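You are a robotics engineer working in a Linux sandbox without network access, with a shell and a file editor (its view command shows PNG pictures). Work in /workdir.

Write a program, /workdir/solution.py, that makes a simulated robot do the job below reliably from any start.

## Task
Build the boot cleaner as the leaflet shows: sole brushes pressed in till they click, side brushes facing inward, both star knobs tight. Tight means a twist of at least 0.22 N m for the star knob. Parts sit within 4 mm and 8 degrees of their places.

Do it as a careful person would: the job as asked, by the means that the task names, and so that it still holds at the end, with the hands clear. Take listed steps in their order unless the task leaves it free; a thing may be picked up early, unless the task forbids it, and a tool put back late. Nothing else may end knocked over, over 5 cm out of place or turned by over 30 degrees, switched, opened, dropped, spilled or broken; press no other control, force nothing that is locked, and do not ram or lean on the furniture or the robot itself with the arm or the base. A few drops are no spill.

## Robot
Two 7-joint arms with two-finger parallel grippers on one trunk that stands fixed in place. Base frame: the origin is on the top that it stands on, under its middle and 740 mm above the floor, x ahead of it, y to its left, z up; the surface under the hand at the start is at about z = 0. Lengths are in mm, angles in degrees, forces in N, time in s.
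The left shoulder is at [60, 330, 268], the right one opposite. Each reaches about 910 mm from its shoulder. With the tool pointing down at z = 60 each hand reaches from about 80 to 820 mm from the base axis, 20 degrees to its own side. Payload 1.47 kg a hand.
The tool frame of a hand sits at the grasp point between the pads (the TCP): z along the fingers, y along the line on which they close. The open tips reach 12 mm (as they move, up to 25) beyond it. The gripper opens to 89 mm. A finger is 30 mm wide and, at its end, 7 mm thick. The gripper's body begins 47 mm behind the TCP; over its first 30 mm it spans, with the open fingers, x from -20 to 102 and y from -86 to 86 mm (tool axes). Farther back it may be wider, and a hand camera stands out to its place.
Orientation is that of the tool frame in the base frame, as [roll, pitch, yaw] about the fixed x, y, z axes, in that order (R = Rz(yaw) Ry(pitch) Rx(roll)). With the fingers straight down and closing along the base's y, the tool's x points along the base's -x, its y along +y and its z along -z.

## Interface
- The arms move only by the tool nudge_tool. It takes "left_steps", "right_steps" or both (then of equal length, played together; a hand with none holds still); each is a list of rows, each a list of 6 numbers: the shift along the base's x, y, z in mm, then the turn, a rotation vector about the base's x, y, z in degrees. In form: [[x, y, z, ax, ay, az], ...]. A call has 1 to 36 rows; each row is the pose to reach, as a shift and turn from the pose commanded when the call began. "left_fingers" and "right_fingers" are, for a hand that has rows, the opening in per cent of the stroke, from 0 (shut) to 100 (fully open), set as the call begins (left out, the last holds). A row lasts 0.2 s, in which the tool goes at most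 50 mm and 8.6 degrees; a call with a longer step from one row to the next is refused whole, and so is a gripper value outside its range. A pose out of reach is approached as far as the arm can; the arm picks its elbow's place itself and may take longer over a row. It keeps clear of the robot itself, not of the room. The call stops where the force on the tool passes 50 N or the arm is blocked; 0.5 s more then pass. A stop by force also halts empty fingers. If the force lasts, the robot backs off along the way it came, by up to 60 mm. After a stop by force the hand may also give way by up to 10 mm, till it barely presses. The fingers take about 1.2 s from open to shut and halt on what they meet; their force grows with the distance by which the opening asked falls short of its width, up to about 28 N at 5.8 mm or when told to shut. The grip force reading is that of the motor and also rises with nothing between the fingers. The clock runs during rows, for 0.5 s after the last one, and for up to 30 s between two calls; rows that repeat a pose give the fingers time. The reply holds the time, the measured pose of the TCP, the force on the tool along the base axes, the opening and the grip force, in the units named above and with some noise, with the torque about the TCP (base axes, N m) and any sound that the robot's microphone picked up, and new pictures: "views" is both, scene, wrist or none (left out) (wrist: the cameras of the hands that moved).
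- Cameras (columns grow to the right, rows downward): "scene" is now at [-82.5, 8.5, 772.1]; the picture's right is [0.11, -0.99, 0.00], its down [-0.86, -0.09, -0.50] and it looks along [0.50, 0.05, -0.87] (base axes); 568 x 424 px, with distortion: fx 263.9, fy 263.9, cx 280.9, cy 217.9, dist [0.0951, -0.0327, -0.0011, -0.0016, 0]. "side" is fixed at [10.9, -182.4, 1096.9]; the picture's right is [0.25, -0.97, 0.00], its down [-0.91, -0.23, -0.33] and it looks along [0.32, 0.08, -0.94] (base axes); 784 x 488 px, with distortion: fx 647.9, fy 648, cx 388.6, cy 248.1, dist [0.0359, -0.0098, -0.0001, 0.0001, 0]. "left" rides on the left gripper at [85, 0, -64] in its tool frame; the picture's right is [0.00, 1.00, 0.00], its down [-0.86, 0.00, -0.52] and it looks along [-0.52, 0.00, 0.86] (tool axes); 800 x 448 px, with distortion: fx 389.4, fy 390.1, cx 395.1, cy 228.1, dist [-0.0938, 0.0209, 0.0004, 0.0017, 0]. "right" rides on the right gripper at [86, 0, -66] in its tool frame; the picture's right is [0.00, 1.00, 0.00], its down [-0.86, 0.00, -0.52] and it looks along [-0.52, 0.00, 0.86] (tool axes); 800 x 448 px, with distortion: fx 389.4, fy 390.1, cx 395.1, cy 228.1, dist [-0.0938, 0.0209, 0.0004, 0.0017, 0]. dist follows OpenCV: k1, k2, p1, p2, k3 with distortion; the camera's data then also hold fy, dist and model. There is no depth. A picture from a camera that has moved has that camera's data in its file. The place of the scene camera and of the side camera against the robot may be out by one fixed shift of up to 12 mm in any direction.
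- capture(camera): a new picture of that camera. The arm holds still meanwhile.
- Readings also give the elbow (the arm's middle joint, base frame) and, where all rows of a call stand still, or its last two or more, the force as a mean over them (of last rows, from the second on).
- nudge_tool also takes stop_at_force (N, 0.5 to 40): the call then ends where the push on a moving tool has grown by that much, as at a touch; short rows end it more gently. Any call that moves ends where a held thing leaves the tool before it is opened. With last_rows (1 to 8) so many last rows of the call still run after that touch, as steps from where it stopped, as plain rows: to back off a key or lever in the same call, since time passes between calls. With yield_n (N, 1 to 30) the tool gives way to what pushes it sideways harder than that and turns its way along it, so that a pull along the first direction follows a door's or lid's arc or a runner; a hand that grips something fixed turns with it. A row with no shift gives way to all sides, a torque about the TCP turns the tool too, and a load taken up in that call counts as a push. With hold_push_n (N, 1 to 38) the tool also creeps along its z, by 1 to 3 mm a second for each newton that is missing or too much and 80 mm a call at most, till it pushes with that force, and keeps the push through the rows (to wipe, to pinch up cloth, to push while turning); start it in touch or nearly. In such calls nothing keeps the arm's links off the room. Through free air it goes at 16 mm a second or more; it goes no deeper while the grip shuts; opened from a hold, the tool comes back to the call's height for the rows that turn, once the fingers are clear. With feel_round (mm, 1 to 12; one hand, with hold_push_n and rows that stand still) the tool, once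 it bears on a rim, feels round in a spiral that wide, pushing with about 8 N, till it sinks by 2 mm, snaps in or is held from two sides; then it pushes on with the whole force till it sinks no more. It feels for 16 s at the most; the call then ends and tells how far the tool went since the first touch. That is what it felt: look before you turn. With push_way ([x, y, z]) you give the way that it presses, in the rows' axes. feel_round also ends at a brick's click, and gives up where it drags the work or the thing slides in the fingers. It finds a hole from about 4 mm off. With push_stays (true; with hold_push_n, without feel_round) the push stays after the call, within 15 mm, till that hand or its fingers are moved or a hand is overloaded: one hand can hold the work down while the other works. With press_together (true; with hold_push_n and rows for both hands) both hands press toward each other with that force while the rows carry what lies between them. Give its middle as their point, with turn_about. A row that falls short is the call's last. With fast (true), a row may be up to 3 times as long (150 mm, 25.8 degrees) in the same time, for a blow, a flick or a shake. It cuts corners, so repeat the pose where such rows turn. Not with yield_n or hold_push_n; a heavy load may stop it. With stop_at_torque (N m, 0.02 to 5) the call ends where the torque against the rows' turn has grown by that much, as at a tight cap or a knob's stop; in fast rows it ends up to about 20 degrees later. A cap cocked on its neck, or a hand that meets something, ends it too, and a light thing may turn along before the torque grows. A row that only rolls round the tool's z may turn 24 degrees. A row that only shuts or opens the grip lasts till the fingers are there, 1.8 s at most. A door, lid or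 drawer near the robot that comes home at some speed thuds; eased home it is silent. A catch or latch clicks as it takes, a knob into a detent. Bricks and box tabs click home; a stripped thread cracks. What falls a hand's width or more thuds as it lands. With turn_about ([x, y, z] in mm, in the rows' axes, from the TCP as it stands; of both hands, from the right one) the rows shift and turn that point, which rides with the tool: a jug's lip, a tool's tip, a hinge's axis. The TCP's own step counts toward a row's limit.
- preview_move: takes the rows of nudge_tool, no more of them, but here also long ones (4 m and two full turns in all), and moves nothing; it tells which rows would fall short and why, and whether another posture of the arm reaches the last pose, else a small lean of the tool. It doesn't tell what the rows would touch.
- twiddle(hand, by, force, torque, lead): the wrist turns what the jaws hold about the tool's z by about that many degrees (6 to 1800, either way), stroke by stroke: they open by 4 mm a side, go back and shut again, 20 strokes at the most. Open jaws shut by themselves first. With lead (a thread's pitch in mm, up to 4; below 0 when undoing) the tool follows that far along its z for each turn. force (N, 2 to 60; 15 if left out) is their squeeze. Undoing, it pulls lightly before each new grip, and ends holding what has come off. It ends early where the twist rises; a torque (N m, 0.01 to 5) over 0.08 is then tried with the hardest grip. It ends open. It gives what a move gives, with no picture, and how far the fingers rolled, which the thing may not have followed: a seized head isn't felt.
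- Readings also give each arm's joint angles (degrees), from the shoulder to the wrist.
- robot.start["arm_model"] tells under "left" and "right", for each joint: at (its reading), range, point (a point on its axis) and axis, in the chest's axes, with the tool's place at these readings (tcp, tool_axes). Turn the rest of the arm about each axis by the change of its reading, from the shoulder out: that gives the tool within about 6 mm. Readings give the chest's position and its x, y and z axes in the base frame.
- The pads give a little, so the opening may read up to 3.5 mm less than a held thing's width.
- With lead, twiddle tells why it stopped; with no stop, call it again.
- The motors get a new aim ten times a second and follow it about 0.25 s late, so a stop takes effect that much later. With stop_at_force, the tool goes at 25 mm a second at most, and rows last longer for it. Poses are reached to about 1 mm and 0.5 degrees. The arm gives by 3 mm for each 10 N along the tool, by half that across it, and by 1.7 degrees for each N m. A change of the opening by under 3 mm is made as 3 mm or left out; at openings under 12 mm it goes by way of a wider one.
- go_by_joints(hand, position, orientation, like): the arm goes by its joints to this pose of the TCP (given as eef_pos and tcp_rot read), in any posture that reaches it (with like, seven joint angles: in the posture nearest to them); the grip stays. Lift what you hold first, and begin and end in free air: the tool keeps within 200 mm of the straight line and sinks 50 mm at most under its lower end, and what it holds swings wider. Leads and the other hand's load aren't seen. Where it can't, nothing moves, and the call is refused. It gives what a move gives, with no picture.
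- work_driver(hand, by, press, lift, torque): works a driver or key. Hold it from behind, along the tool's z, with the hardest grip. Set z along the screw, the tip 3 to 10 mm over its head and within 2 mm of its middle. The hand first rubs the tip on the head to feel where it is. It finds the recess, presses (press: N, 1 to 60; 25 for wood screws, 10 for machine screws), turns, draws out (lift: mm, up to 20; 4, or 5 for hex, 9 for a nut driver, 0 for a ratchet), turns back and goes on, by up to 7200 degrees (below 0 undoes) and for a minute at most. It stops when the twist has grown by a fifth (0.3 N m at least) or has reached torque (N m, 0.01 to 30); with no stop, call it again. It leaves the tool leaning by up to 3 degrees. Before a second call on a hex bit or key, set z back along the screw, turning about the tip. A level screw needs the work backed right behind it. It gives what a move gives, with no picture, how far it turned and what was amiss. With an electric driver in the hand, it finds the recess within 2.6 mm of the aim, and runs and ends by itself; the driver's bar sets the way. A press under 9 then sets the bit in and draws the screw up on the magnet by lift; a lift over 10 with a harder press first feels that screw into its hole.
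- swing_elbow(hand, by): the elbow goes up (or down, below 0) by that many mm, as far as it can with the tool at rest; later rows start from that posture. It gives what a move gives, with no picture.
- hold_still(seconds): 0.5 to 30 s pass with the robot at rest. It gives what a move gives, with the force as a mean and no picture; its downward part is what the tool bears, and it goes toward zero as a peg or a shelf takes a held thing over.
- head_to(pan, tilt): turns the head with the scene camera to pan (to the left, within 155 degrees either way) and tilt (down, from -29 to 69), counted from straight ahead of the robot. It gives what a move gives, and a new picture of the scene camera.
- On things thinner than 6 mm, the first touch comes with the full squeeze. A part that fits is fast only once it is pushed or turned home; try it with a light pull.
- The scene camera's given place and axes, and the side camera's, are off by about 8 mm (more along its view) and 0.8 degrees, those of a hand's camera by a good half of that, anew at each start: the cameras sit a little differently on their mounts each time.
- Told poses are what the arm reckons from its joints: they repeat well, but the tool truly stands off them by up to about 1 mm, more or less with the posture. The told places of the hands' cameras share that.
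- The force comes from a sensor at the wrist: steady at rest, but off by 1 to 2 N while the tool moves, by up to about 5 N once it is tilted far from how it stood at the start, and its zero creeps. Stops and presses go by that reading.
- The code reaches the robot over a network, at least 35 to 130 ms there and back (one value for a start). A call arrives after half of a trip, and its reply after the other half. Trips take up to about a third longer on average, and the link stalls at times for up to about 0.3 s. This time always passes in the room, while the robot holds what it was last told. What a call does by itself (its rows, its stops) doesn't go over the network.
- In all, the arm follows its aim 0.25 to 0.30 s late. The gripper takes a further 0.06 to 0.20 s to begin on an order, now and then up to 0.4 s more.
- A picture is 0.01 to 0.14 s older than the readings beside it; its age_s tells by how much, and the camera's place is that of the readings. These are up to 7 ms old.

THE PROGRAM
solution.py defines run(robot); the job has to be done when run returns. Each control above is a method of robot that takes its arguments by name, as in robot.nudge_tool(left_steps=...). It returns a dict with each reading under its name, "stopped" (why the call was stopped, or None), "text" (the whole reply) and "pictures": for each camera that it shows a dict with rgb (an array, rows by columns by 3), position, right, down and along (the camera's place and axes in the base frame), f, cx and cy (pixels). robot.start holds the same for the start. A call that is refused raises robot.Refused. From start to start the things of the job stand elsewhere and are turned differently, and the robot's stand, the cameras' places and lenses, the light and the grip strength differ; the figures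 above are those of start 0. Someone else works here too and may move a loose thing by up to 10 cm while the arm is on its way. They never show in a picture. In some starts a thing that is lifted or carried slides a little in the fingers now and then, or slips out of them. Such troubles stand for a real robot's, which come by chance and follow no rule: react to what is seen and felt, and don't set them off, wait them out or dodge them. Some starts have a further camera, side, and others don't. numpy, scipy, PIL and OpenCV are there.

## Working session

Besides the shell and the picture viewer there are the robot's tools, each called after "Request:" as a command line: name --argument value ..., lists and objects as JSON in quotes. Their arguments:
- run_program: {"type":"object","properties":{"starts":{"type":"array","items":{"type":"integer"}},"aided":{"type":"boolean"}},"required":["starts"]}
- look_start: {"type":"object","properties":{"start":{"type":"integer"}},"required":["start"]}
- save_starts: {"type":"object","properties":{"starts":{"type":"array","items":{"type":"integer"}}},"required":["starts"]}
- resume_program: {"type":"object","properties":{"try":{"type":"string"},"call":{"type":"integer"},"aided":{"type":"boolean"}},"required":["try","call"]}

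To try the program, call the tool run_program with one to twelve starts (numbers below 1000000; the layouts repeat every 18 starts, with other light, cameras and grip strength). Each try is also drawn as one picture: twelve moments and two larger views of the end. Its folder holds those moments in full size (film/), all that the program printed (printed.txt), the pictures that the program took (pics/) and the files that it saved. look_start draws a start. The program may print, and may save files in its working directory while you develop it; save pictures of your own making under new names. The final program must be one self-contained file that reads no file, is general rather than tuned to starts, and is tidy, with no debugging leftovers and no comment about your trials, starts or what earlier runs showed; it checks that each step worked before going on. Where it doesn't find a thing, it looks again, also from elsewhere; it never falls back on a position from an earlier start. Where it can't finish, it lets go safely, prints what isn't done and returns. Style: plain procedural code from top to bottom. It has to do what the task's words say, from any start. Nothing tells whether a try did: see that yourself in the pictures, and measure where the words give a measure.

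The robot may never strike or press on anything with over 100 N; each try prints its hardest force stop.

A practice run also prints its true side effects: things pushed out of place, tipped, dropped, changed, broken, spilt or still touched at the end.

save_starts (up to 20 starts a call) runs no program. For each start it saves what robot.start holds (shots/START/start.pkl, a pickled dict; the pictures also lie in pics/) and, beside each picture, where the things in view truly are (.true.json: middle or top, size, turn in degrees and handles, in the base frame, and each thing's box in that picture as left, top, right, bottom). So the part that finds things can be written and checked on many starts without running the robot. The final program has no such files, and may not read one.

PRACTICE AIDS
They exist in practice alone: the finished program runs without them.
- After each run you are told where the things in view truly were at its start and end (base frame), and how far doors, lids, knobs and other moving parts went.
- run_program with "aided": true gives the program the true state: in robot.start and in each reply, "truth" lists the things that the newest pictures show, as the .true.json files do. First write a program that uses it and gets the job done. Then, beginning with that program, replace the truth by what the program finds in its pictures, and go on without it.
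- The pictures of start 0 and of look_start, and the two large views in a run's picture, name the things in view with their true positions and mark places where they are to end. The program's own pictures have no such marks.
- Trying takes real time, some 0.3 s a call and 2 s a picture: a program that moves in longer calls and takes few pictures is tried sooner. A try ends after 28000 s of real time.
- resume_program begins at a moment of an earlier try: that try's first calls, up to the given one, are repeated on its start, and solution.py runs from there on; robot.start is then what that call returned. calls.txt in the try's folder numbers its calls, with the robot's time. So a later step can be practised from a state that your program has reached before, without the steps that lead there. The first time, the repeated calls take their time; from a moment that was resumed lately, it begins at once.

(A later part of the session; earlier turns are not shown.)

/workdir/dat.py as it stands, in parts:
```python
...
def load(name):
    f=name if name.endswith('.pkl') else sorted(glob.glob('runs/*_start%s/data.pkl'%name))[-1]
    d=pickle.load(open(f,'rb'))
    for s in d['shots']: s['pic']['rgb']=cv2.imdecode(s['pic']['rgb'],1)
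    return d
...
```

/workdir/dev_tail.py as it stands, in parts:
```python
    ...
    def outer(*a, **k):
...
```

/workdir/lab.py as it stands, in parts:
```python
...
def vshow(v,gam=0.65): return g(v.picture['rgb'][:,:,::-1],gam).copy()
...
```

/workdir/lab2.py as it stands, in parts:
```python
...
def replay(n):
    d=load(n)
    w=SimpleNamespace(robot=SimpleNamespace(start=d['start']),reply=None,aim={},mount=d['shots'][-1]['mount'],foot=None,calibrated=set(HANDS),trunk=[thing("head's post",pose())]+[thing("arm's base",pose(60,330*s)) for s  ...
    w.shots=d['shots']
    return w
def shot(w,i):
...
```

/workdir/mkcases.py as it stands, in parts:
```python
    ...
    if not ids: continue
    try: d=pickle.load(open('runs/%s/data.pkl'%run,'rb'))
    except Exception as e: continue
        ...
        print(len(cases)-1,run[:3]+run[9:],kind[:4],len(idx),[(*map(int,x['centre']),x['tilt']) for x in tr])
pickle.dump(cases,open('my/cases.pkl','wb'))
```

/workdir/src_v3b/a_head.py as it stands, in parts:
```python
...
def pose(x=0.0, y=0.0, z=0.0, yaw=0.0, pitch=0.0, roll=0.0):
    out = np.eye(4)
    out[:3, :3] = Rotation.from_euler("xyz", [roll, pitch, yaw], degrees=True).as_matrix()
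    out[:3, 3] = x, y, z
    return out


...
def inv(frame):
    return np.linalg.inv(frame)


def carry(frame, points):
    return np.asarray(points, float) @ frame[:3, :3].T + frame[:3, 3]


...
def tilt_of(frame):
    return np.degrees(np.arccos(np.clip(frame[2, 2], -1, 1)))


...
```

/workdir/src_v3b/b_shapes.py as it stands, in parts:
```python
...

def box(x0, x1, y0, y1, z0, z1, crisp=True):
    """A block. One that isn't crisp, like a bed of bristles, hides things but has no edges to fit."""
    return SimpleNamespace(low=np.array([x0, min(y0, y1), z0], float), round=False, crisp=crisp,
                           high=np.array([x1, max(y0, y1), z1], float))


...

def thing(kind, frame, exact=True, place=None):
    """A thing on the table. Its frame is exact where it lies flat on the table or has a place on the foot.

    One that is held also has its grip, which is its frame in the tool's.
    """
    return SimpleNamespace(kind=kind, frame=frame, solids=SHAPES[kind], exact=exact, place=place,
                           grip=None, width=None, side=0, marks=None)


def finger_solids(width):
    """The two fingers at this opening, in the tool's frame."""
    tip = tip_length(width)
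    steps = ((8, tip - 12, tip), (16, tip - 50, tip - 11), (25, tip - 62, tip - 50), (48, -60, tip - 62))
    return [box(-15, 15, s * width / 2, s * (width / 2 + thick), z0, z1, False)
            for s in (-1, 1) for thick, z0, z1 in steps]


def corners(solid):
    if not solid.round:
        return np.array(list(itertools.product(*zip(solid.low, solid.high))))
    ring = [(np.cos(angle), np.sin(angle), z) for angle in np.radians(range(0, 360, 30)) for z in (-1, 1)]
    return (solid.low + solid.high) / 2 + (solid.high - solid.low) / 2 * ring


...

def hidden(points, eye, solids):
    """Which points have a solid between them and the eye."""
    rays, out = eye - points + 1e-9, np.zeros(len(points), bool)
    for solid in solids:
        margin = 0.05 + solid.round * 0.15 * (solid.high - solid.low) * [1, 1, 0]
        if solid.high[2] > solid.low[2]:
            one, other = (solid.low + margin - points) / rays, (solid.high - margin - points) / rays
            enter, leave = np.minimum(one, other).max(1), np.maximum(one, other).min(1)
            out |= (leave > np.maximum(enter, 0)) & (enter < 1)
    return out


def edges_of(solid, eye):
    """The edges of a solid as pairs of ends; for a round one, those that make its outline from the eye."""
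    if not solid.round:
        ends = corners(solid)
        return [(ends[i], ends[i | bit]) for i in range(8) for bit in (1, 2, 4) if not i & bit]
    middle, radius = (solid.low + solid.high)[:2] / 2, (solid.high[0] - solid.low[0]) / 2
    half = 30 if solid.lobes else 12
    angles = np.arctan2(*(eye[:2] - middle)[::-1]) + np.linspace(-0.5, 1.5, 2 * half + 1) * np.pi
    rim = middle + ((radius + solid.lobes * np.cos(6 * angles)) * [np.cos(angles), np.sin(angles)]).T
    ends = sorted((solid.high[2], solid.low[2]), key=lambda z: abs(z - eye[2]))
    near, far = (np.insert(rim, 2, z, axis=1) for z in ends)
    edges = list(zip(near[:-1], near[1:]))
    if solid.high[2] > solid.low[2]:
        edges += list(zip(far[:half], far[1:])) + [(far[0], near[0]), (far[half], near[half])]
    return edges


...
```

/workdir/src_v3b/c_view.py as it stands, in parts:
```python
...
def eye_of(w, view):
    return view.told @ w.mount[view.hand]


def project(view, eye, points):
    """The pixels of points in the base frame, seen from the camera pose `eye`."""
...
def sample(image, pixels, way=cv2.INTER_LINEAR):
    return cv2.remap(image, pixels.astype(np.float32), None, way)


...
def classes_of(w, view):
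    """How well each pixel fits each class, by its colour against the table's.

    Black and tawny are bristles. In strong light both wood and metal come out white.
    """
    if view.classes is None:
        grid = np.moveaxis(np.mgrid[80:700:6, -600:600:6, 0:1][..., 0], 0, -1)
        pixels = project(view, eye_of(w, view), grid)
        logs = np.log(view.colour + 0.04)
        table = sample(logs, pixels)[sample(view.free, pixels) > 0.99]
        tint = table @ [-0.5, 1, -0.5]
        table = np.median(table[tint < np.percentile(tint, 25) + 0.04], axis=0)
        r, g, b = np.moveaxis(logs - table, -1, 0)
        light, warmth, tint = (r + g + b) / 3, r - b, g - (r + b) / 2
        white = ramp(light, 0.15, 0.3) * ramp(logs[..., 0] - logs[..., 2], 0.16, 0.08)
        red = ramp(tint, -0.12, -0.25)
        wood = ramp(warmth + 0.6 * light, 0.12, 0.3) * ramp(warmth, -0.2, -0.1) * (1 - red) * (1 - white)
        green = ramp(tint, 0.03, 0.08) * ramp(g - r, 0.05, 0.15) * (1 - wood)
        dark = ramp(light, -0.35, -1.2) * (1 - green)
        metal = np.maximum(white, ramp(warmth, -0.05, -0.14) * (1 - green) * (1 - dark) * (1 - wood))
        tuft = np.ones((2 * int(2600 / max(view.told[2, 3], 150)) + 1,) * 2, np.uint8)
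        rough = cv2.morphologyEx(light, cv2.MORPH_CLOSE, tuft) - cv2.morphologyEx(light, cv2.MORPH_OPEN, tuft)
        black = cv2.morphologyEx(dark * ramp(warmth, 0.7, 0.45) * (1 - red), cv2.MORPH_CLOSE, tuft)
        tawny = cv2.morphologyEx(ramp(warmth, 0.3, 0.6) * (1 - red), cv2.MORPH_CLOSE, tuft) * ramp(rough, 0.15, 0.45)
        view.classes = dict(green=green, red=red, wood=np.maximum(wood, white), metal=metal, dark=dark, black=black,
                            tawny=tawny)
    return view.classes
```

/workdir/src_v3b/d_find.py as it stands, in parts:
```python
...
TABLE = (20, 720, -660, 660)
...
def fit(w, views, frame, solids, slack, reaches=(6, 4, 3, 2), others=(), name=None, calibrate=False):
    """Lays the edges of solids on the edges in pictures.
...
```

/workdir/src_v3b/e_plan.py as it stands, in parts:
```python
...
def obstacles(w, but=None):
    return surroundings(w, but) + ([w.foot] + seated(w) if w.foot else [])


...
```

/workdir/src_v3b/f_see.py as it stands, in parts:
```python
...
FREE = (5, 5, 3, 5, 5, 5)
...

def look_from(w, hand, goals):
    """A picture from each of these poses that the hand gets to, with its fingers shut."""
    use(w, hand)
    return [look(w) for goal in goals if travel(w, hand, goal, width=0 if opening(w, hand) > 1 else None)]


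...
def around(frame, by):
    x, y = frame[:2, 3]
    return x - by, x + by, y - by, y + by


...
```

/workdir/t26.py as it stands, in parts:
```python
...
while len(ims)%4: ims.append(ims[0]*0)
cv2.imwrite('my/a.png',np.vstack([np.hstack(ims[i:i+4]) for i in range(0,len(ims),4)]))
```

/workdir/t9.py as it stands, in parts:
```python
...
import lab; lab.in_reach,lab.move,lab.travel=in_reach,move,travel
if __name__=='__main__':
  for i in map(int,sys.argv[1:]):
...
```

```bash
cd /workdir && python3 - <<'E'
import re
s=open('src/b_shapes.py').read()
a=s.index('def box('); b=s.index('def thing(')
s=s[:a]+'''def box(x0, x1, y0, y1, z0, z1, stuff=None):
    """A block. One of bristles, or of no stuff named, hides things but has no crisp edges to fit."""
    return SimpleNamespace(low=np.array([x0, min(y0, y1), z0], float), high=np.array([x1, max(y0, y1), z1], float),
                           round=False, stuff=stuff, crisp=stuff not in (None, "black", "tawny"))


def peg(x, y, radius, z0, z1, stuff=None, lobes=0.0):
    """An upright cylinder, with six lobes if they are given a height. A flat one is the rim of a hole."""
    solid = box(x - radius, x + radius, y - radius, y + radius, z0, z1, stuff)
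    solid.round, solid.lobes = True, lobes
    return solid


STUFFS = (None, "table", "green", "metal", "wood", "black", "tawny", "red")  # black and tawny are bristles
ROD, ROD_TOP, PLATE_TOP, KNOB_DOWN = 108.0, 109.0, 12.0, 100.0
PLATE = box(-97.5, 84.6, -134.6, 134.6, 0, 9.8, "green")  # its top edges are rounded, so they show lower
FOOT = [PLATE] + [box(x, x + 5.5, -74.5, 74.5, 12.3, 18.7, "green") for x in (71.2, -76.7)]
for s in (-1, 1):
    FOOT += [box(-59.5, 59.5, y0 * s, y1 * s, 12.3, 18.7, "green")
             for y0, y1 in ((22.2, 33.7), (78.2, 91.6), (124.3, 130.6))]
    FOOT += [box(x0, x1, y0 * s, 97.6 * s, 12.3, 39.8, "green")
             for x0, x1, y0 in ((-97, -91.5, 78.3), (-83.4, -77.8, 78.3), (-91.5, -83.4, 91.2))]
    FOOT += [peg(0, ROD * s, 3.8, 12.3, ROD_TOP, "metal")]
SHAPES = {
    "foot": FOOT,
    "sole brush": [box(-70, 70, -20.7, 20.7, 1.5, 17, "wood"), box(-66, 66, -18.5, 18.5, 17, 38, "black")],
    "mud bar": [box(-90, 90, -3, 3, 0, 45, "metal")],
    "side brush": [box(-70, 70, -15, 15, 0, 85, "wood"), peg(0, 0, 5, 85, 85, "wood"),
                   box(-66, 66, 15, 41, 33, 70, "tawny")],
    "rain cover": [box(-70, 70, -19, 19, 13, 15, "metal"), peg(0, 0, 4.7, 15, 15, "metal"),
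                   box(-70, 70, 16, 19, 0, 13, "metal"), box(-70, 70, -19, -16, 0, 13, "metal")],
    "star knob": [peg(0, 0, 16.2, 12.5, 23.5, "red", lobes=1.6), peg(0, 0, 9, 0, 12.5, "red")],
    "rest": [box(-60, 60, -20, 20, 0, 18, "wood")],
    "leaflet": [box(-97 + z * 0.36, 97, -210, 210, z, z + 33) for z in range(0, 240, 33)],
    "head's post": [peg(0, 0, 56, 0, 70), peg(0, 0, 44, 70, 420)],
    "arm's base": [peg(0, 0, 66, 0, 12), peg(0, 0, 50, 0, 160), peg(0, 0, 68, 160, 330)],
}
HAND = [box(-20, 20, -52, 52, -80, -47), box(-57, 40, -52, 52, -150, -78), box(20, 112, -46, 46, -110, -58),
        peg(0, 0, 48, -300, -150)]


'''+s[b:]
s=s.replace("z0, z1, False)\n            for s in (-1, 1) for thick","z0, z1)\n            for s in (-1, 1) for thick")
a=s.index('def hidden('); b=s.index('def edges_of(')
s=s[:a]+'''def meet(starts, rays, solid):
    """After how many lengths each ray enters a solid, inf if it doesn't; and through which axis's face."""
    margin = 0.05 + solid.round * 0.15 * (solid.high - solid.low) * [1, 1, 0]
    one, other = (solid.low + margin - starts) / (rays + 1e-9), (solid.high - margin - starts) / (rays + 1e-9)
    faces, leave = np.minimum(one, other), np.maximum(one, other).min(axis=1)
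    enter = np.maximum(faces.max(axis=1), 0)
    return np.where((leave > enter) & (solid.high[2] > solid.low[2]), enter, np.inf), faces.argmax(axis=1)


def hidden(points, eye, solids):
    """Which points have a solid between them and the eye."""
    return np.any([meet(points, eye - points, solid)[0] < 1 for solid in solids], axis=0)


'''+s[b:]
open('src/b_shapes.py','w').write(s)
s=open('src/c_view.py').read()
s=s.replace('''        light, warmth, tint = (r + g + b) / 3, r - b, g - (r + b) / 2
''','''        light, warmth, tint = view.shades = (r + g + b) / 3, r - b, g - (r + b) / 2
''')
open('src/c_view.py','w').write(s)
E
grep -n "False)" src/*.py | head
cat > r1.py <<'E'
from lab2 import *
from scipy.ndimage import gaussian_filter
GRID = 3
def render(w, view, things):
    """What every third pixel shows of the table and the things: its stuff, whether it faces up, and its depth."""
    picture, eye = view.picture, eye_of(w, view)
    shape = view.free[::GRID, ::GRID].shape
    lens = np.array([[picture["f"], 0, picture["cx"]], [0, picture["fy"], picture["cy"]], [0, 0, 1]])
    pixels = np.indices(shape)[::-1].reshape(2, -1).T * float(GRID)
    rays = np.insert(cv2.undistortPoints(pixels.copy(), lens, np.array(picture["dist"]))[:, 0], 2, 1, axis=1) @ eye[:3, :3].T
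    depth = eye[2, 3] / np.maximum(-rays[:, 2], 1e-3)
    x, y, _ = (eye[:3, 3] + depth[:, None] * rays).T
    stuff = ((x > TABLE[0]) & (x < TABLE[1]) & (y > TABLE[2]) & (y < TABLE[3])).astype(int)
    up = np.ones(len(rays), bool)
    for other in things:
        start, local = carry(inv(other.frame), eye[:3, 3]), rays @ other.frame[:3, :3]
        ends = np.vstack([corners(solid) for solid in other.solids])
        near = np.flatnonzero(meet(start, local, box(*np.transpose([ends.min(0), ends.max(0)]).ravel()))[0] < depth)
        for solid in other.solids:
            enter, axis = meet(start, local[near], solid)
            hit = enter < depth[near]
            depth[near[hit]], stuff[near[hit]] = enter[hit], STUFFS.index(solid.stuff)
            up[near[hit]] = abs(other.frame[2, axis[hit]]) > 0.7
    stuff[view.free[::GRID, ::GRID].ravel() == 0] = 0
    return (2 * stuff + up).reshape(shape).astype(np.uint8), depth.reshape(shape)

BINS = (40, 48, 48)
def colour_bins(w, view):
    classes_of(w, view)
    return np.ravel_multi_index([((shade[::GRID, ::GRID] - low) / step).astype(int) for shade, low, step in
                                 zip(view.shades, (-2.8, -0.8, -0.9), (0.1, 0.06, 0.025))], BINS, mode="clip")

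def spread(bins):
    counts = np.bincount(bins, minlength=np.prod(BINS)).reshape(BINS).astype(np.float32)
    return (0.8 * gaussian_filter(counts, 1) + 0.2 * gaussian_filter(counts, 3)).ravel() / max(len(bins), 1)

def learn_colours(w, views):
    faces = np.array([render(w, view, obstacles(w))[0] for view in views])
    bins = np.array([colour_bins(w, view) for view in views])
    w.colours = np.array([spread(bins[faces == face]) for face in range(2 * len(STUFFS))])
    w.counts = [(faces == face).sum() for face in range(2 * len(STUFFS))]

EPS=1e-5
def evidence(w, view):
    faces, depth = render(w, view, obstacles(w))
    bins = colour_bins(w, view)
    fits, block = w.colours[:, bins], np.ones((3, 3), np.uint8)
    known = np.max([fit * cv2.dilate(np.uint8(faces == face), block) for face, fit in enumerate(fits)], axis=0)
    known = 0.9 * known + 0.1 * spread(bins[view.free[::GRID, ::GRID]>0])[bins]
    side, top = fits[::2], fits[1::2]
    mixed = np.stack([side * (1 - share) + top * share for share in (0.1, 0.5, 0.9)], axis=1)
    odds = np.clip(np.log((mixed + EPS) / (known + EPS)), -3, 3) * (view.free[::GRID, ::GRID]>0)
    odds[:,:,faces<2] = np.minimum(odds[:,:,faces<2],0)
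    return SimpleNamespace(view=view, odds=odds.astype(np.float32), depth=depth, faces=faces)

def prep(case, cache={}):
    run=case['run']
    if run not in cache:
        cache.clear()
        w=replay('runs/%s/data.pkl'%run)
        n=next(i for i,s in enumerate(w.shots) if s['tag']!='look_from')
        vs=[shot(w,i) for i in range(n)]; shot(w,n); w.held=None
        learn_colours(w,vs); cache[run]=w
    w=cache[run]
    vs=[shot(w,i) for i in case['idx']]
    return w,vs
cases=pickle.load(open('my/cases.pkl','rb'))
if __name__=='__main__':
    import sys,time
    rows=[]
    for c in map(int,sys.argv[1:]):
        t=time.time(); w,vs=prep(cases[c]); t1=time.time(); ev=[evidence(w,v) for v in vs[:2]]; print(t1-t,time.time()-t1,w.counts)
        st=sorted({STUFFS.index(s.stuff) for s in SHAPES[cases[c]['kind']]})
        for e in ev[:1]:
            ims=[cv2.resize(vshow(e.view),e.depth.shape[::-1],interpolation=cv2.INTER_AREA)]
            for k in (st*2)[:2]:
                for l in (0,2):
                    o=e.odds[k,l]; ims.append((np.dstack([np.maximum(-o,0),np.zeros_like(o),np.maximum(o,0)])*85+np.dstack([0*o,o.clip(0),0*o])*60).astype(np.uint8))
            rows.append(np.hstack(ims))
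    cv2.imwrite('my/a.png',np.vstack(rows))
E
python3 r1.py 13 21 25 28 49 60
```

```text
src/d_find.py:139:def fit(w, views, frame, solids, slack, reaches=(6, 4, 3, 2), others=(), name=None, calibrate=False):
src/f_see.py:224:            yield share + likeness / 2 - 0.05 - 0.02 * max(sunk, abs(afloat) - 2), thing(kind, frame, exact=False)
4.506603479385376 0.2913973331451416 [np.int64(36841), np.int64(214911), np.int64(0), np.int64(372986), np.int64(5468), np.int64(101043), np.int64(10189), np.int64(12412), np.int64(10592), np.int64(10282), np.int64(5410), np.int64(11845), np.int64(4235), np.int64(3419), np.int64(413), np.int64(954)]
5.005309581756592 0.2923564910888672 [np.int64(36086), np.int64(235985), np.int64(0), np.int64(354190), np.int64(5181), np.int64(97060), np.int64(9315), np.int64(10917), np.int64(22917), np.int64(12141), np.int64(3616), np.int64(8465), np.int64(475), np.int64(2986), np.int64(715), np.int64(951)]
0.1296095848083496 0.3162963390350342 [np.int64(36086), np.int64(235985), np.int64(0), np.int64(354190), np.int64(5181), np.int64(97060), np.int64(9315), np.int64(10917), np.int64(22917), np.int64(12141), np.int64(3616), np.int64(8465), np.int64(475), np.int64(2986), np.int64(715), np.int64(951)]
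4.379737854003906 0.2913801670074463 [np.int64(39553), np.int64(229593), np.int64(0), np.int64(367987), np.int64(4904), np.int64(95185), np.int64(9521), np.int64(11857), np.int64(11576), np.int64(9978), np.int64(3776), np.int64(9862), np.int64(1848), np.int64(3588), np.int64(584), np.int64(1188)]
4.446249961853027 0.24736618995666504 [np.int64(42297), np.int64(239003), np.int64(0), np.int64(352315), np.int64(5176), np.int64(97850), np.int64(9081), np.int64(11789), np.int64(9137), np.int64(11222), np.int64(3820), np.int64(8996), np.int64(3464), np.int64(4596), np.int64(718), np.int64(1536)]
5.308362245559692 0.26109910011291504 [np.int64(53614), np.int64(411102), np.int64(0), np.int64(536695), np.int64(6412), np.int64(111063), np.int64(5930), np.int64(17497), np.int64(13054), np.int64(10692), np.int64(5893), np.int64(16733), np.int64(3813), np.int64(7159), np.int64(673), np.int64(1170)]
```

View /workdir/my/a.png

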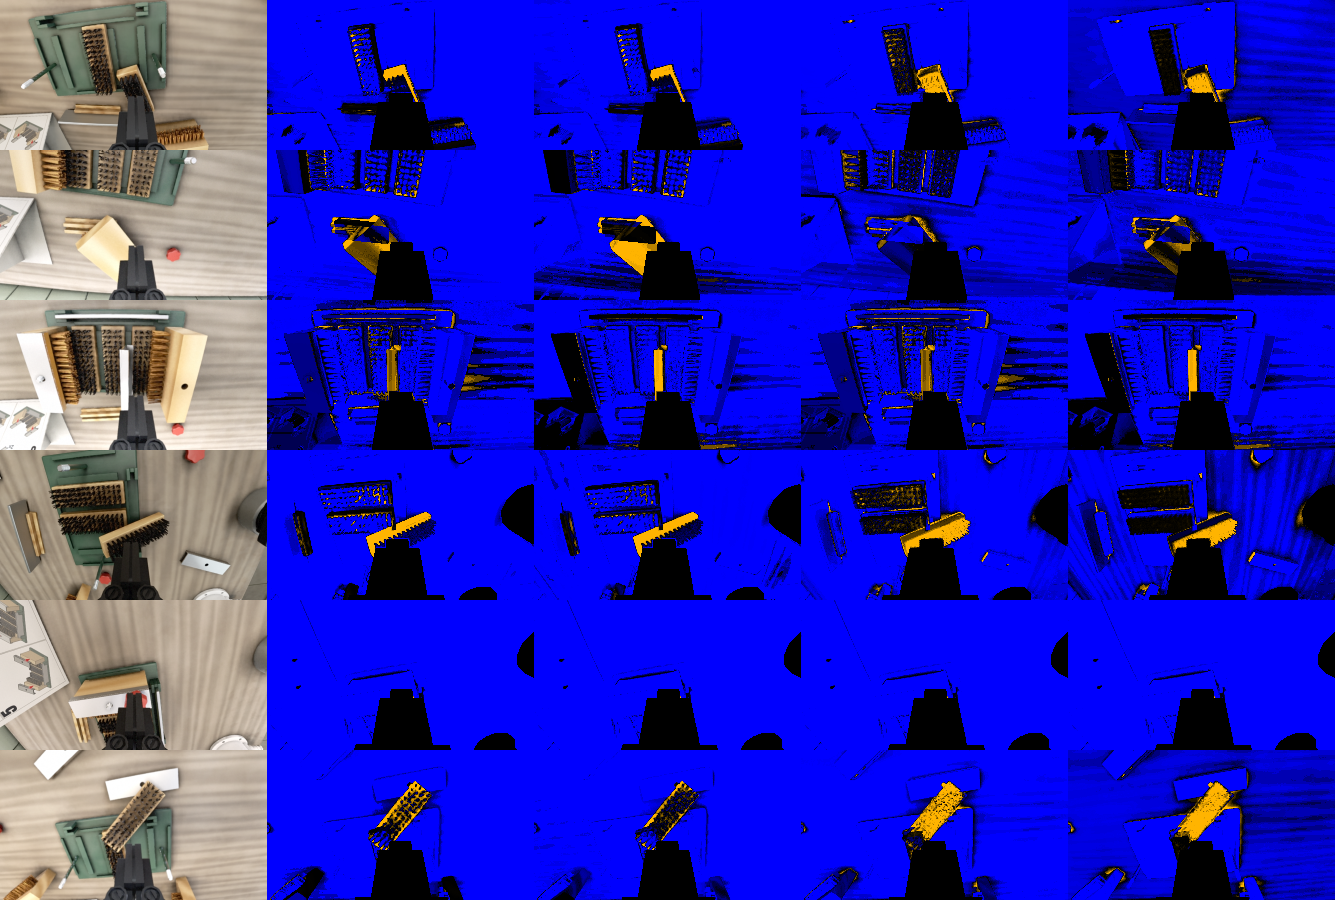

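```bash
cd /workdir && cat > r2.py <<'E'
from r1 import *
import sys,time
def skin_of(solids, rng, count=260):
    """Points spread over the outside of solids: their normals, stuffs and area, and from where each can be seen."""
    points, normals, stuffs = [], [], []
    spacing = np.sqrt(sum(2 * (s.high - s.low) @ np.roll(s.high - s.low, 1) for s in solids) / count / 1.2)
    areas=[]
    for solid in solids:
        size, middle = solid.high - solid.low, (solid.high + solid.low) / 2
        if size[2]==0: continue
        for axis, sign in itertools.product(range(3), (-1, 1)):
            area = size.prod() / size[axis]
            n = int(area / spacing ** 2) + 2
            unit = np.column_stack([np.ones(n) * sign, (np.arange(n) + 0.5) / n * 2 - 1, (np.arange(n) * 0.618034+0.3) % 1 * 2 - 1])
            order = [axis] + sorted({0, 1, 2} - {axis}, key=lambda a: -size[a])
            unit = unit[:, np.argsort(order)]
            normal = np.tile(np.eye(3)[axis] * sign, (n, 1))
            if solid.round:
                unit[:, :2] *= (abs(unit[:, :2]).max(1) / (np.linalg.norm(unit[:, :2], axis=1)+1e-9))[:, None]
                if axis < 2: normal = unit * [1, 1, 0]
                area *= np.pi / 4
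            points.append(middle + unit * size / 2); normals.append(normal); stuffs += [STUFFS.index(solid.stuff)] * n; areas += [area / n] * n
    points, normals = np.vstack(points), np.vstack(normals)
    ways = Rotation.random(300, rng).apply([0, 0, 1])
    shown = np.array([~hidden(points + 0.3 * normals, 1e3 * way, solids) for way in ways])
    keep = shown.any(0)
    return SimpleNamespace(points=points[keep].astype(np.float32), normals=normals[keep].astype(np.float32), stuffs=np.array(stuffs)[keep], ways=ways, areas=(shown * areas)[:, keep].astype(np.float32))

def volume_of(things, area):
    xs, ys, zs = np.arange(area[0]-100, area[1]+100, 4.), np.arange(area[2]-100, area[3]+100, 4.), np.arange(-8,160,4.)

def support(w, clues, skin, turns, middles):
    """How well the pictures bear out a part at each of these poses: the odds summed over the area that it covers."""
    points = skin.points @ turns.transpose(0, 2, 1) + middles[:, None]
    upness = np.digitize(turns[:, 2] @ skin.normals.T, (0.4, 0.8))
    total = 0
    for clue in clues:
        eye = eye_of(w, clue.view).astype(np.float32)
        toward = np.einsum("ni,nij->nj", eye[:3, 3] - middles, turns)
        distance = np.linalg.norm(toward, axis=1, keepdims=True)
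        areas = skin.areas[np.argmax(toward @ skin.ways.T, axis=1)] * np.maximum(toward / distance @ skin.normals.T, 0)
        pixels = project(clue.view, eye, points) / GRID + 0.5
        columns, rows = np.clip(pixels, 0, np.subtract(clue.depth.shape[::-1], 1)).astype(int).transpose(2, 0, 1)
        front = (points - eye[:3, 3]) @ eye[:3, 2] < clue.depth[rows, columns] + 4
        total = total + np.sum(areas * front * clue.odds[skin.stuffs, upness, rows, columns], axis=1)
    return total / len(clues) - np.sum(np.maximum(-points[..., 2] - 1, 0), axis=1) * skin.areas.max() * 0.3

def guesses2(w, views, kind, area, seeds=6000):
    rng = np.random.default_rng(0)
    clues = [evidence(w, view) for view in views]
    for clue in clues:
        clue.odds[..., [0, -1], :] = clue.odds[..., [0, -1]] = 0
    skin = skin_of(SHAPES[kind], rng)
    middle = skin.points.mean(0); skin.points -= middle
    grid = np.mgrid[area[0]:area[1]:8, area[2]:area[3]:8, 4:140:8].reshape(3, -1).T.astype(np.float32)
    heat = 0
    for clue in clues:
        eye = eye_of(w, clue.view)
        image = cv2.GaussianBlur(clue.odds[np.unique(skin.stuffs)].max(axis=(0, 1)), (0, 0), 2)
        pixels = (project(clue.view, eye, grid) / GRID).reshape(-1, 17, 2)
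        heat = heat + sample(image, pixels).ravel() * ((grid - eye[:3, 3]) @ eye[:3, 2] < sample(clue.depth.astype(np.float32), pixels).ravel())
    middles = grid[rng.choice(np.argsort(-heat)[:500], seeds)]
    angles = rng.uniform(-1, 1, (seeds, 3)) * [180, 90 if kind == "star knob" else 30, 180]
    turns = Rotation.from_euler("xyz", angles, degrees=True).as_matrix().astype(np.float32)
    scores = support(w, clues, skin, turns, middles)
    for count, step in ((300, 10), (200, 10), (150, 8), (100, 8), (80, 6), (60, 5), (50, 4), (40, 3), (30, 3), (25, 2), (20, 2), (20, 1), (20,1)):
        best = np.argsort(-scores)[:count]
        turns, middles, scores = turns[best], middles[best], scores[best]
        n = 2000 // count
        wobble = rng.normal(size=(count * n, 6)) * step * rng.uniform(0.2, 1, (count * n, 1))
        wobble[:, 3:] *= (4, 4, 4) if kind == "star knob" else (3, 1, 1)
        jump = rng.random(count * n) < 0.25
        wobble[jump, 3] += 90 * rng.integers(4, size=jump.sum())
        new = np.repeat(turns, n, 0) @ Rotation.from_euler("xyz", wobble[:, 3:] + np.outer(jump * rng.integers(2, size=count * n), [0, 0, 180]), degrees=True).as_matrix().astype(np.float32)
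        at = (np.repeat(middles, n, 0) + wobble[:, :3]).astype(np.float32)
        tried = support(w, clues, skin, new, at)
        pick = tried.reshape(count, n).argmax(1) + np.arange(count) * n
        better = tried[pick] > scores
        turns[better], middles[better], scores[better] = new[pick[better]], at[pick[better]], tried[pick[better]]
    out = []
    for i in np.argsort(-scores):
        frame = np.eye(4); frame[:3, :3] = Rotation.from_matrix(turns[i]).as_matrix(); frame[:3, 3] = middles[i]
        out.append((scores[i], frame @ pose(*-middle)))
    return out, skin

def describe(kind,f,tr):
    P=carry(f,np.vstack([corners(q) for q in SHAPES[kind]])); m=(P.min(0)+P.max(0))/2
    T=min(tr,key=lambda x:np.linalg.norm(x['centre'][:2]-m[:2]),default=None)
    if not T: return 'at %s tilt %.0f'%(m.round(),tilt_of(f))
    return '(%.0f %.0f %.0f t%.0f)'%(*(m-T['centre']),tilt_of(f)-T['tilt'])
def area_of(vs):
    if len(vs)>6: return TABLE
    return around(pose(*np.mean([carry(v.tool,[-60,0,200])[:2] for v in vs],axis=0)),170)
if __name__=='__main__':
    a=sys.argv[1:]
    for c in (range(int(a[1]),int(a[2])) if a[0]=='r' else map(int,a)):
        C=cases[c]; kind=C['kind']; w,vs=prep(C); t=time.time()
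        out,skin=guesses2(w,vs,kind,area_of(vs)); t=time.time()-t
        s,f=out[0]; size=skin.areas.max(0).sum()/4
        f2,sh=fit(w,vs,f,SHAPES[kind],FREE,(8,5,3,2),obstacles(w))
        print(c,kind[:4],len(vs),'%.0fs %.2f'%(t,s/size),describe(kind,f,C['truth']),'%.2f'%sh,describe(kind,f2,C['truth']),flush=True)
E
export OMP_NUM_THREADS=1 OPENBLAS_NUM_THREADS=1; (python3 r2.py r 0 37 > my/o1.txt 2>&1 &  python3 r2.py r 37 74 > my/o2.txt 2>&1; wait); paste my/o1.txt my/o2.txt
```

```text
0 sole 4 2s 2.43 (-1 0 -2 t0) 0.91 (-1 1 1 t0)	37 rain 4 3s 2.12 (-0 2 -1 t-2) 0.65 (-1 1 -0 t-0)
1 mud  4 3s 4.14 (-2 1 1 t5) 0.83 (-1 1 -1 t1)	38 star 4 3s 1.77 at [213. -45.  14.] tilt 168 0.77 at [213. -45.  12.] tilt 178
2 rain 4 3s 2.77 (-0 -0 -0 t180) 0.40 (-0 1 7 t168)	39 star 10 8s 1.77 at [ 373. -188.   12.] tilt 177 0.87 at [ 373. -188.   11.] tilt 179
3 rain 4 4s 3.10 (-1 0 -0 t1) 0.96 (-0 -0 0 t1)	40 star 4 3s 2.17 (-1 3 -3 t10) 0.82 (-2 4 -0 t-0)
4 sole 4 3s 2.77 (-1 1 -9 t4) 0.85 (1 1 -8 t-0)	41 star 4 3s 2.62 (-2 3 -0 t-10) 0.77 (-2 3 3 t-0)
5 sole 4 3s 2.57 (-1 1 -9 t6) 0.87 (-0 -0 -2 t3)	42 sole 4 3s 2.67 (-3 -3 -2 t5) 0.93 (-2 -3 1 t1)
6 sole 4 3s 2.41 at [ 224. -151.   20.] tilt 177 0.93 at [ 226. -150.   19.] tilt 179	43 sole 4 3s 2.41 (-1 -1 -6 t4) 0.95 (-1 -0 0 t1)
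7 side 4 4s 1.81 (-2 4 -0 t6) 0.96 (-1 0 -0 t0)	44 rain 4 4s 2.87 (-2 -0 -1 t1) 0.97 (-1 0 0 t0)
8 rain 3 3s 2.78 (1 -1 0 t177) 0.46 (0 0 4 t172)	45 rain 4 4s 2.14 (-1 -1 -1 t-5) 0.79 (-1 -0 -1 t-0)
9 rain 4 3s 2.83 (2 -0 1 t179) 0.45 (0 0 12 t158)	46 rain 4 3s 2.82 at [531. 299.   7.] tilt 178 0.61 at [530. 299.   7.] tilt 179
10 rain 1 1s 3.51 (5 -1 9 t172) 0.51 (3 3 19 t156)	47 rain 4 4s 2.91 (-1 1 -1 t0) 0.91 (-1 1 1 t1)
11 sole 4 3s 2.63 (-1 4 0 t2) 0.96 (-1 3 1 t0)	48 star 4 3s 1.58 (-1 -2 -1 t40) 0.42 (1 -2 -2 t42)
12 sole 4 3s 2.89 (-1 1 -0 t-4) 0.96 (-1 0 -0 t-1)	49 star 4 3s 0.07 (-1 -1 -1 t6) 0.40 (2 -4 -3 t6)
13 sole 4 3s 2.51 (-3 1 -5 t-0) 0.79 (-4 1 -1 t1)	50 star 10 8s 1.75 (-0 -0 6 t143) 0.46 (-1 -0 8 t149)
14 mud  4 4s 3.50 (-2 2 -0 t1) 0.78 (-2 3 -0 t0)	51 mud  4 4s 0.01 (-170 163 69 t47) 0.02 (-170 163 69 t47)
15 mud  4 3s 4.51 (1 1 -1 t0) 0.86 (0 1 -1 t1)	52 mud  4 3s 1.02 (2 -2 -2 t160) 0.89 (2 -0 -1 t160)
16 mud  4 4s 4.06 (-1 2 -1 t1) 0.79 (-2 3 -1 t-2)	53 side 4 3s 1.90 (4 2 1 t2) 0.96 (3 2 -0 t0)
17 mud  4 3s 4.28 (-1 1 -0 t-0) 0.95 (1 1 -1 t2)	54 side 4 3s 2.27 (2 -5 8 t2) 0.92 (1 -5 9 t-1)
18 mud  4 3s 3.93 (-1 1 0 t3) 0.73 (0 0 2 t7)	55 rain 4 3s 0.03 (18 -52 105 t51) 0.32 (13 -54 106 t53)
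19 mud  4 3s 3.92 (0 -0 1 t-2) 0.78 (1 0 -0 t-3)	56 rain 10 8s 0.86 (4 0 -0 t-10) 0.66 (1 0 -2 t-0)
20 sole 4 3s 2.53 (1 2 -5 t2) 0.63 (-0 1 -2 t2)	57 rain 4 4s 2.58 (1 0 -1 t1) 0.96 (2 1 -0 t0)
21 side 4 3s 1.63 (-2 5 12 t-4) 0.90 (-3 7 8 t-0)	58 star 4 3s 0.03 (1 1 4 t159) 0.38 (-0 2 7 t153)
22 side 4 3s 1.37 (-2 4 7 t3) 0.83 (-3 6 8 t1)	59 star 10 7s 1.18 (1 1 9 t168) 0.56 (1 1 11 t175)
23 side 4 3s 2.27 (-0 2 4 t-15) 0.57 (-1 2 2 t-5)	60 sole 4 3s 1.87 (3 -0 -6 t-1) 0.73 (1 1 -1 t0)
24 rain 4 4s 2.72 (-0 -2 -1 t2) 0.94 (-0 -1 1 t1)	61 sole 10 7s 1.24 (3 -1 -8 t1) 0.64 (5 3 -3 t-2)
25 rain 4 4s 1.22 (0 3 3 t9) 0.57 (-1 2 2 t5)	62 sole 4 3s 2.27 (-1 -1 -3 t5) 0.70 (1 -1 0 t4)
26 rain 10 8s 0.79 (1 -2 -3 t-19) 0.64 (-1 -1 -2 t-20)	63 sole 4 3s 2.54 (0 1 1 t5) 0.72 (-1 -0 0 t4)
27 sole 4 3s 2.12 (-0 0 0 t-4) 0.87 (-0 -0 -0 t-0)	64 sole 4 3s 2.61 (1 -1 -2 t1) 0.85 (0 -1 1 t0)
28 sole 4 3s 1.92 (3 -2 -4 t2) 0.75 (2 0 -2 t3)	65 sole 4 3s 2.27 (1 -1 1 t8) 0.65 (0 1 6 t16)
29 sole 10 6s 1.27 (3 -1 -3 t0) 0.81 (1 -0 0 t0)	66 sole 4 3s 2.65 (-1 -0 -0 t3) 0.62 (0 0 -3 t7)
30 mud  4 3s 3.55 (1 1 -2 t4) 0.86 (1 2 -0 t1)	67 mud  4 3s 3.97 (0 -0 -2 t1) 0.73 (1 -1 -0 t1)
31 mud  4 3s 4.14 (-0 3 -0 t-1) 0.85 (0 2 -0 t-0)	68 mud  4 3s 4.07 (-1 -2 -1 t-1) 0.76 (-0 -0 -1 t-0)
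32 mud  4 3s 3.48 (-1 2 -4 t0) 0.80 (-0 1 -1 t1)	69 mud  4 3s 3.57 (-0 0 0 t0) 0.75 (0 0 -0 t1)
33 mud  4 3s 3.95 (0 2 -1 t1) 0.82 (0 1 -0 t-0)	70 mud  4 3s 4.17 (-0 1 -1 t0) 0.81 (-1 0 -1 t-0)
34 side 4 3s 2.28 (6 2 7 t-1) 0.84 (7 2 8 t0)	71 rain 4 3s 3.05 (-1 0 -0 t1) 0.92 (-0 -1 -0 t0)
35 side 10 7s 1.54 (4 2 10 t-15) 0.87 (6 2 7 t-0)	72 rain 4 3s 2.62 (1 1 -0 t1) 0.90 (1 1 0 t3)
36 side 4 3s 2.25 (3 -4 12 t-3) 0.91 (3 -5 9 t0)	73 rain 4 3s 1.87 at [384.  38.   8.] tilt 179 0.77 at [382.  37.   8.] tilt 179
```

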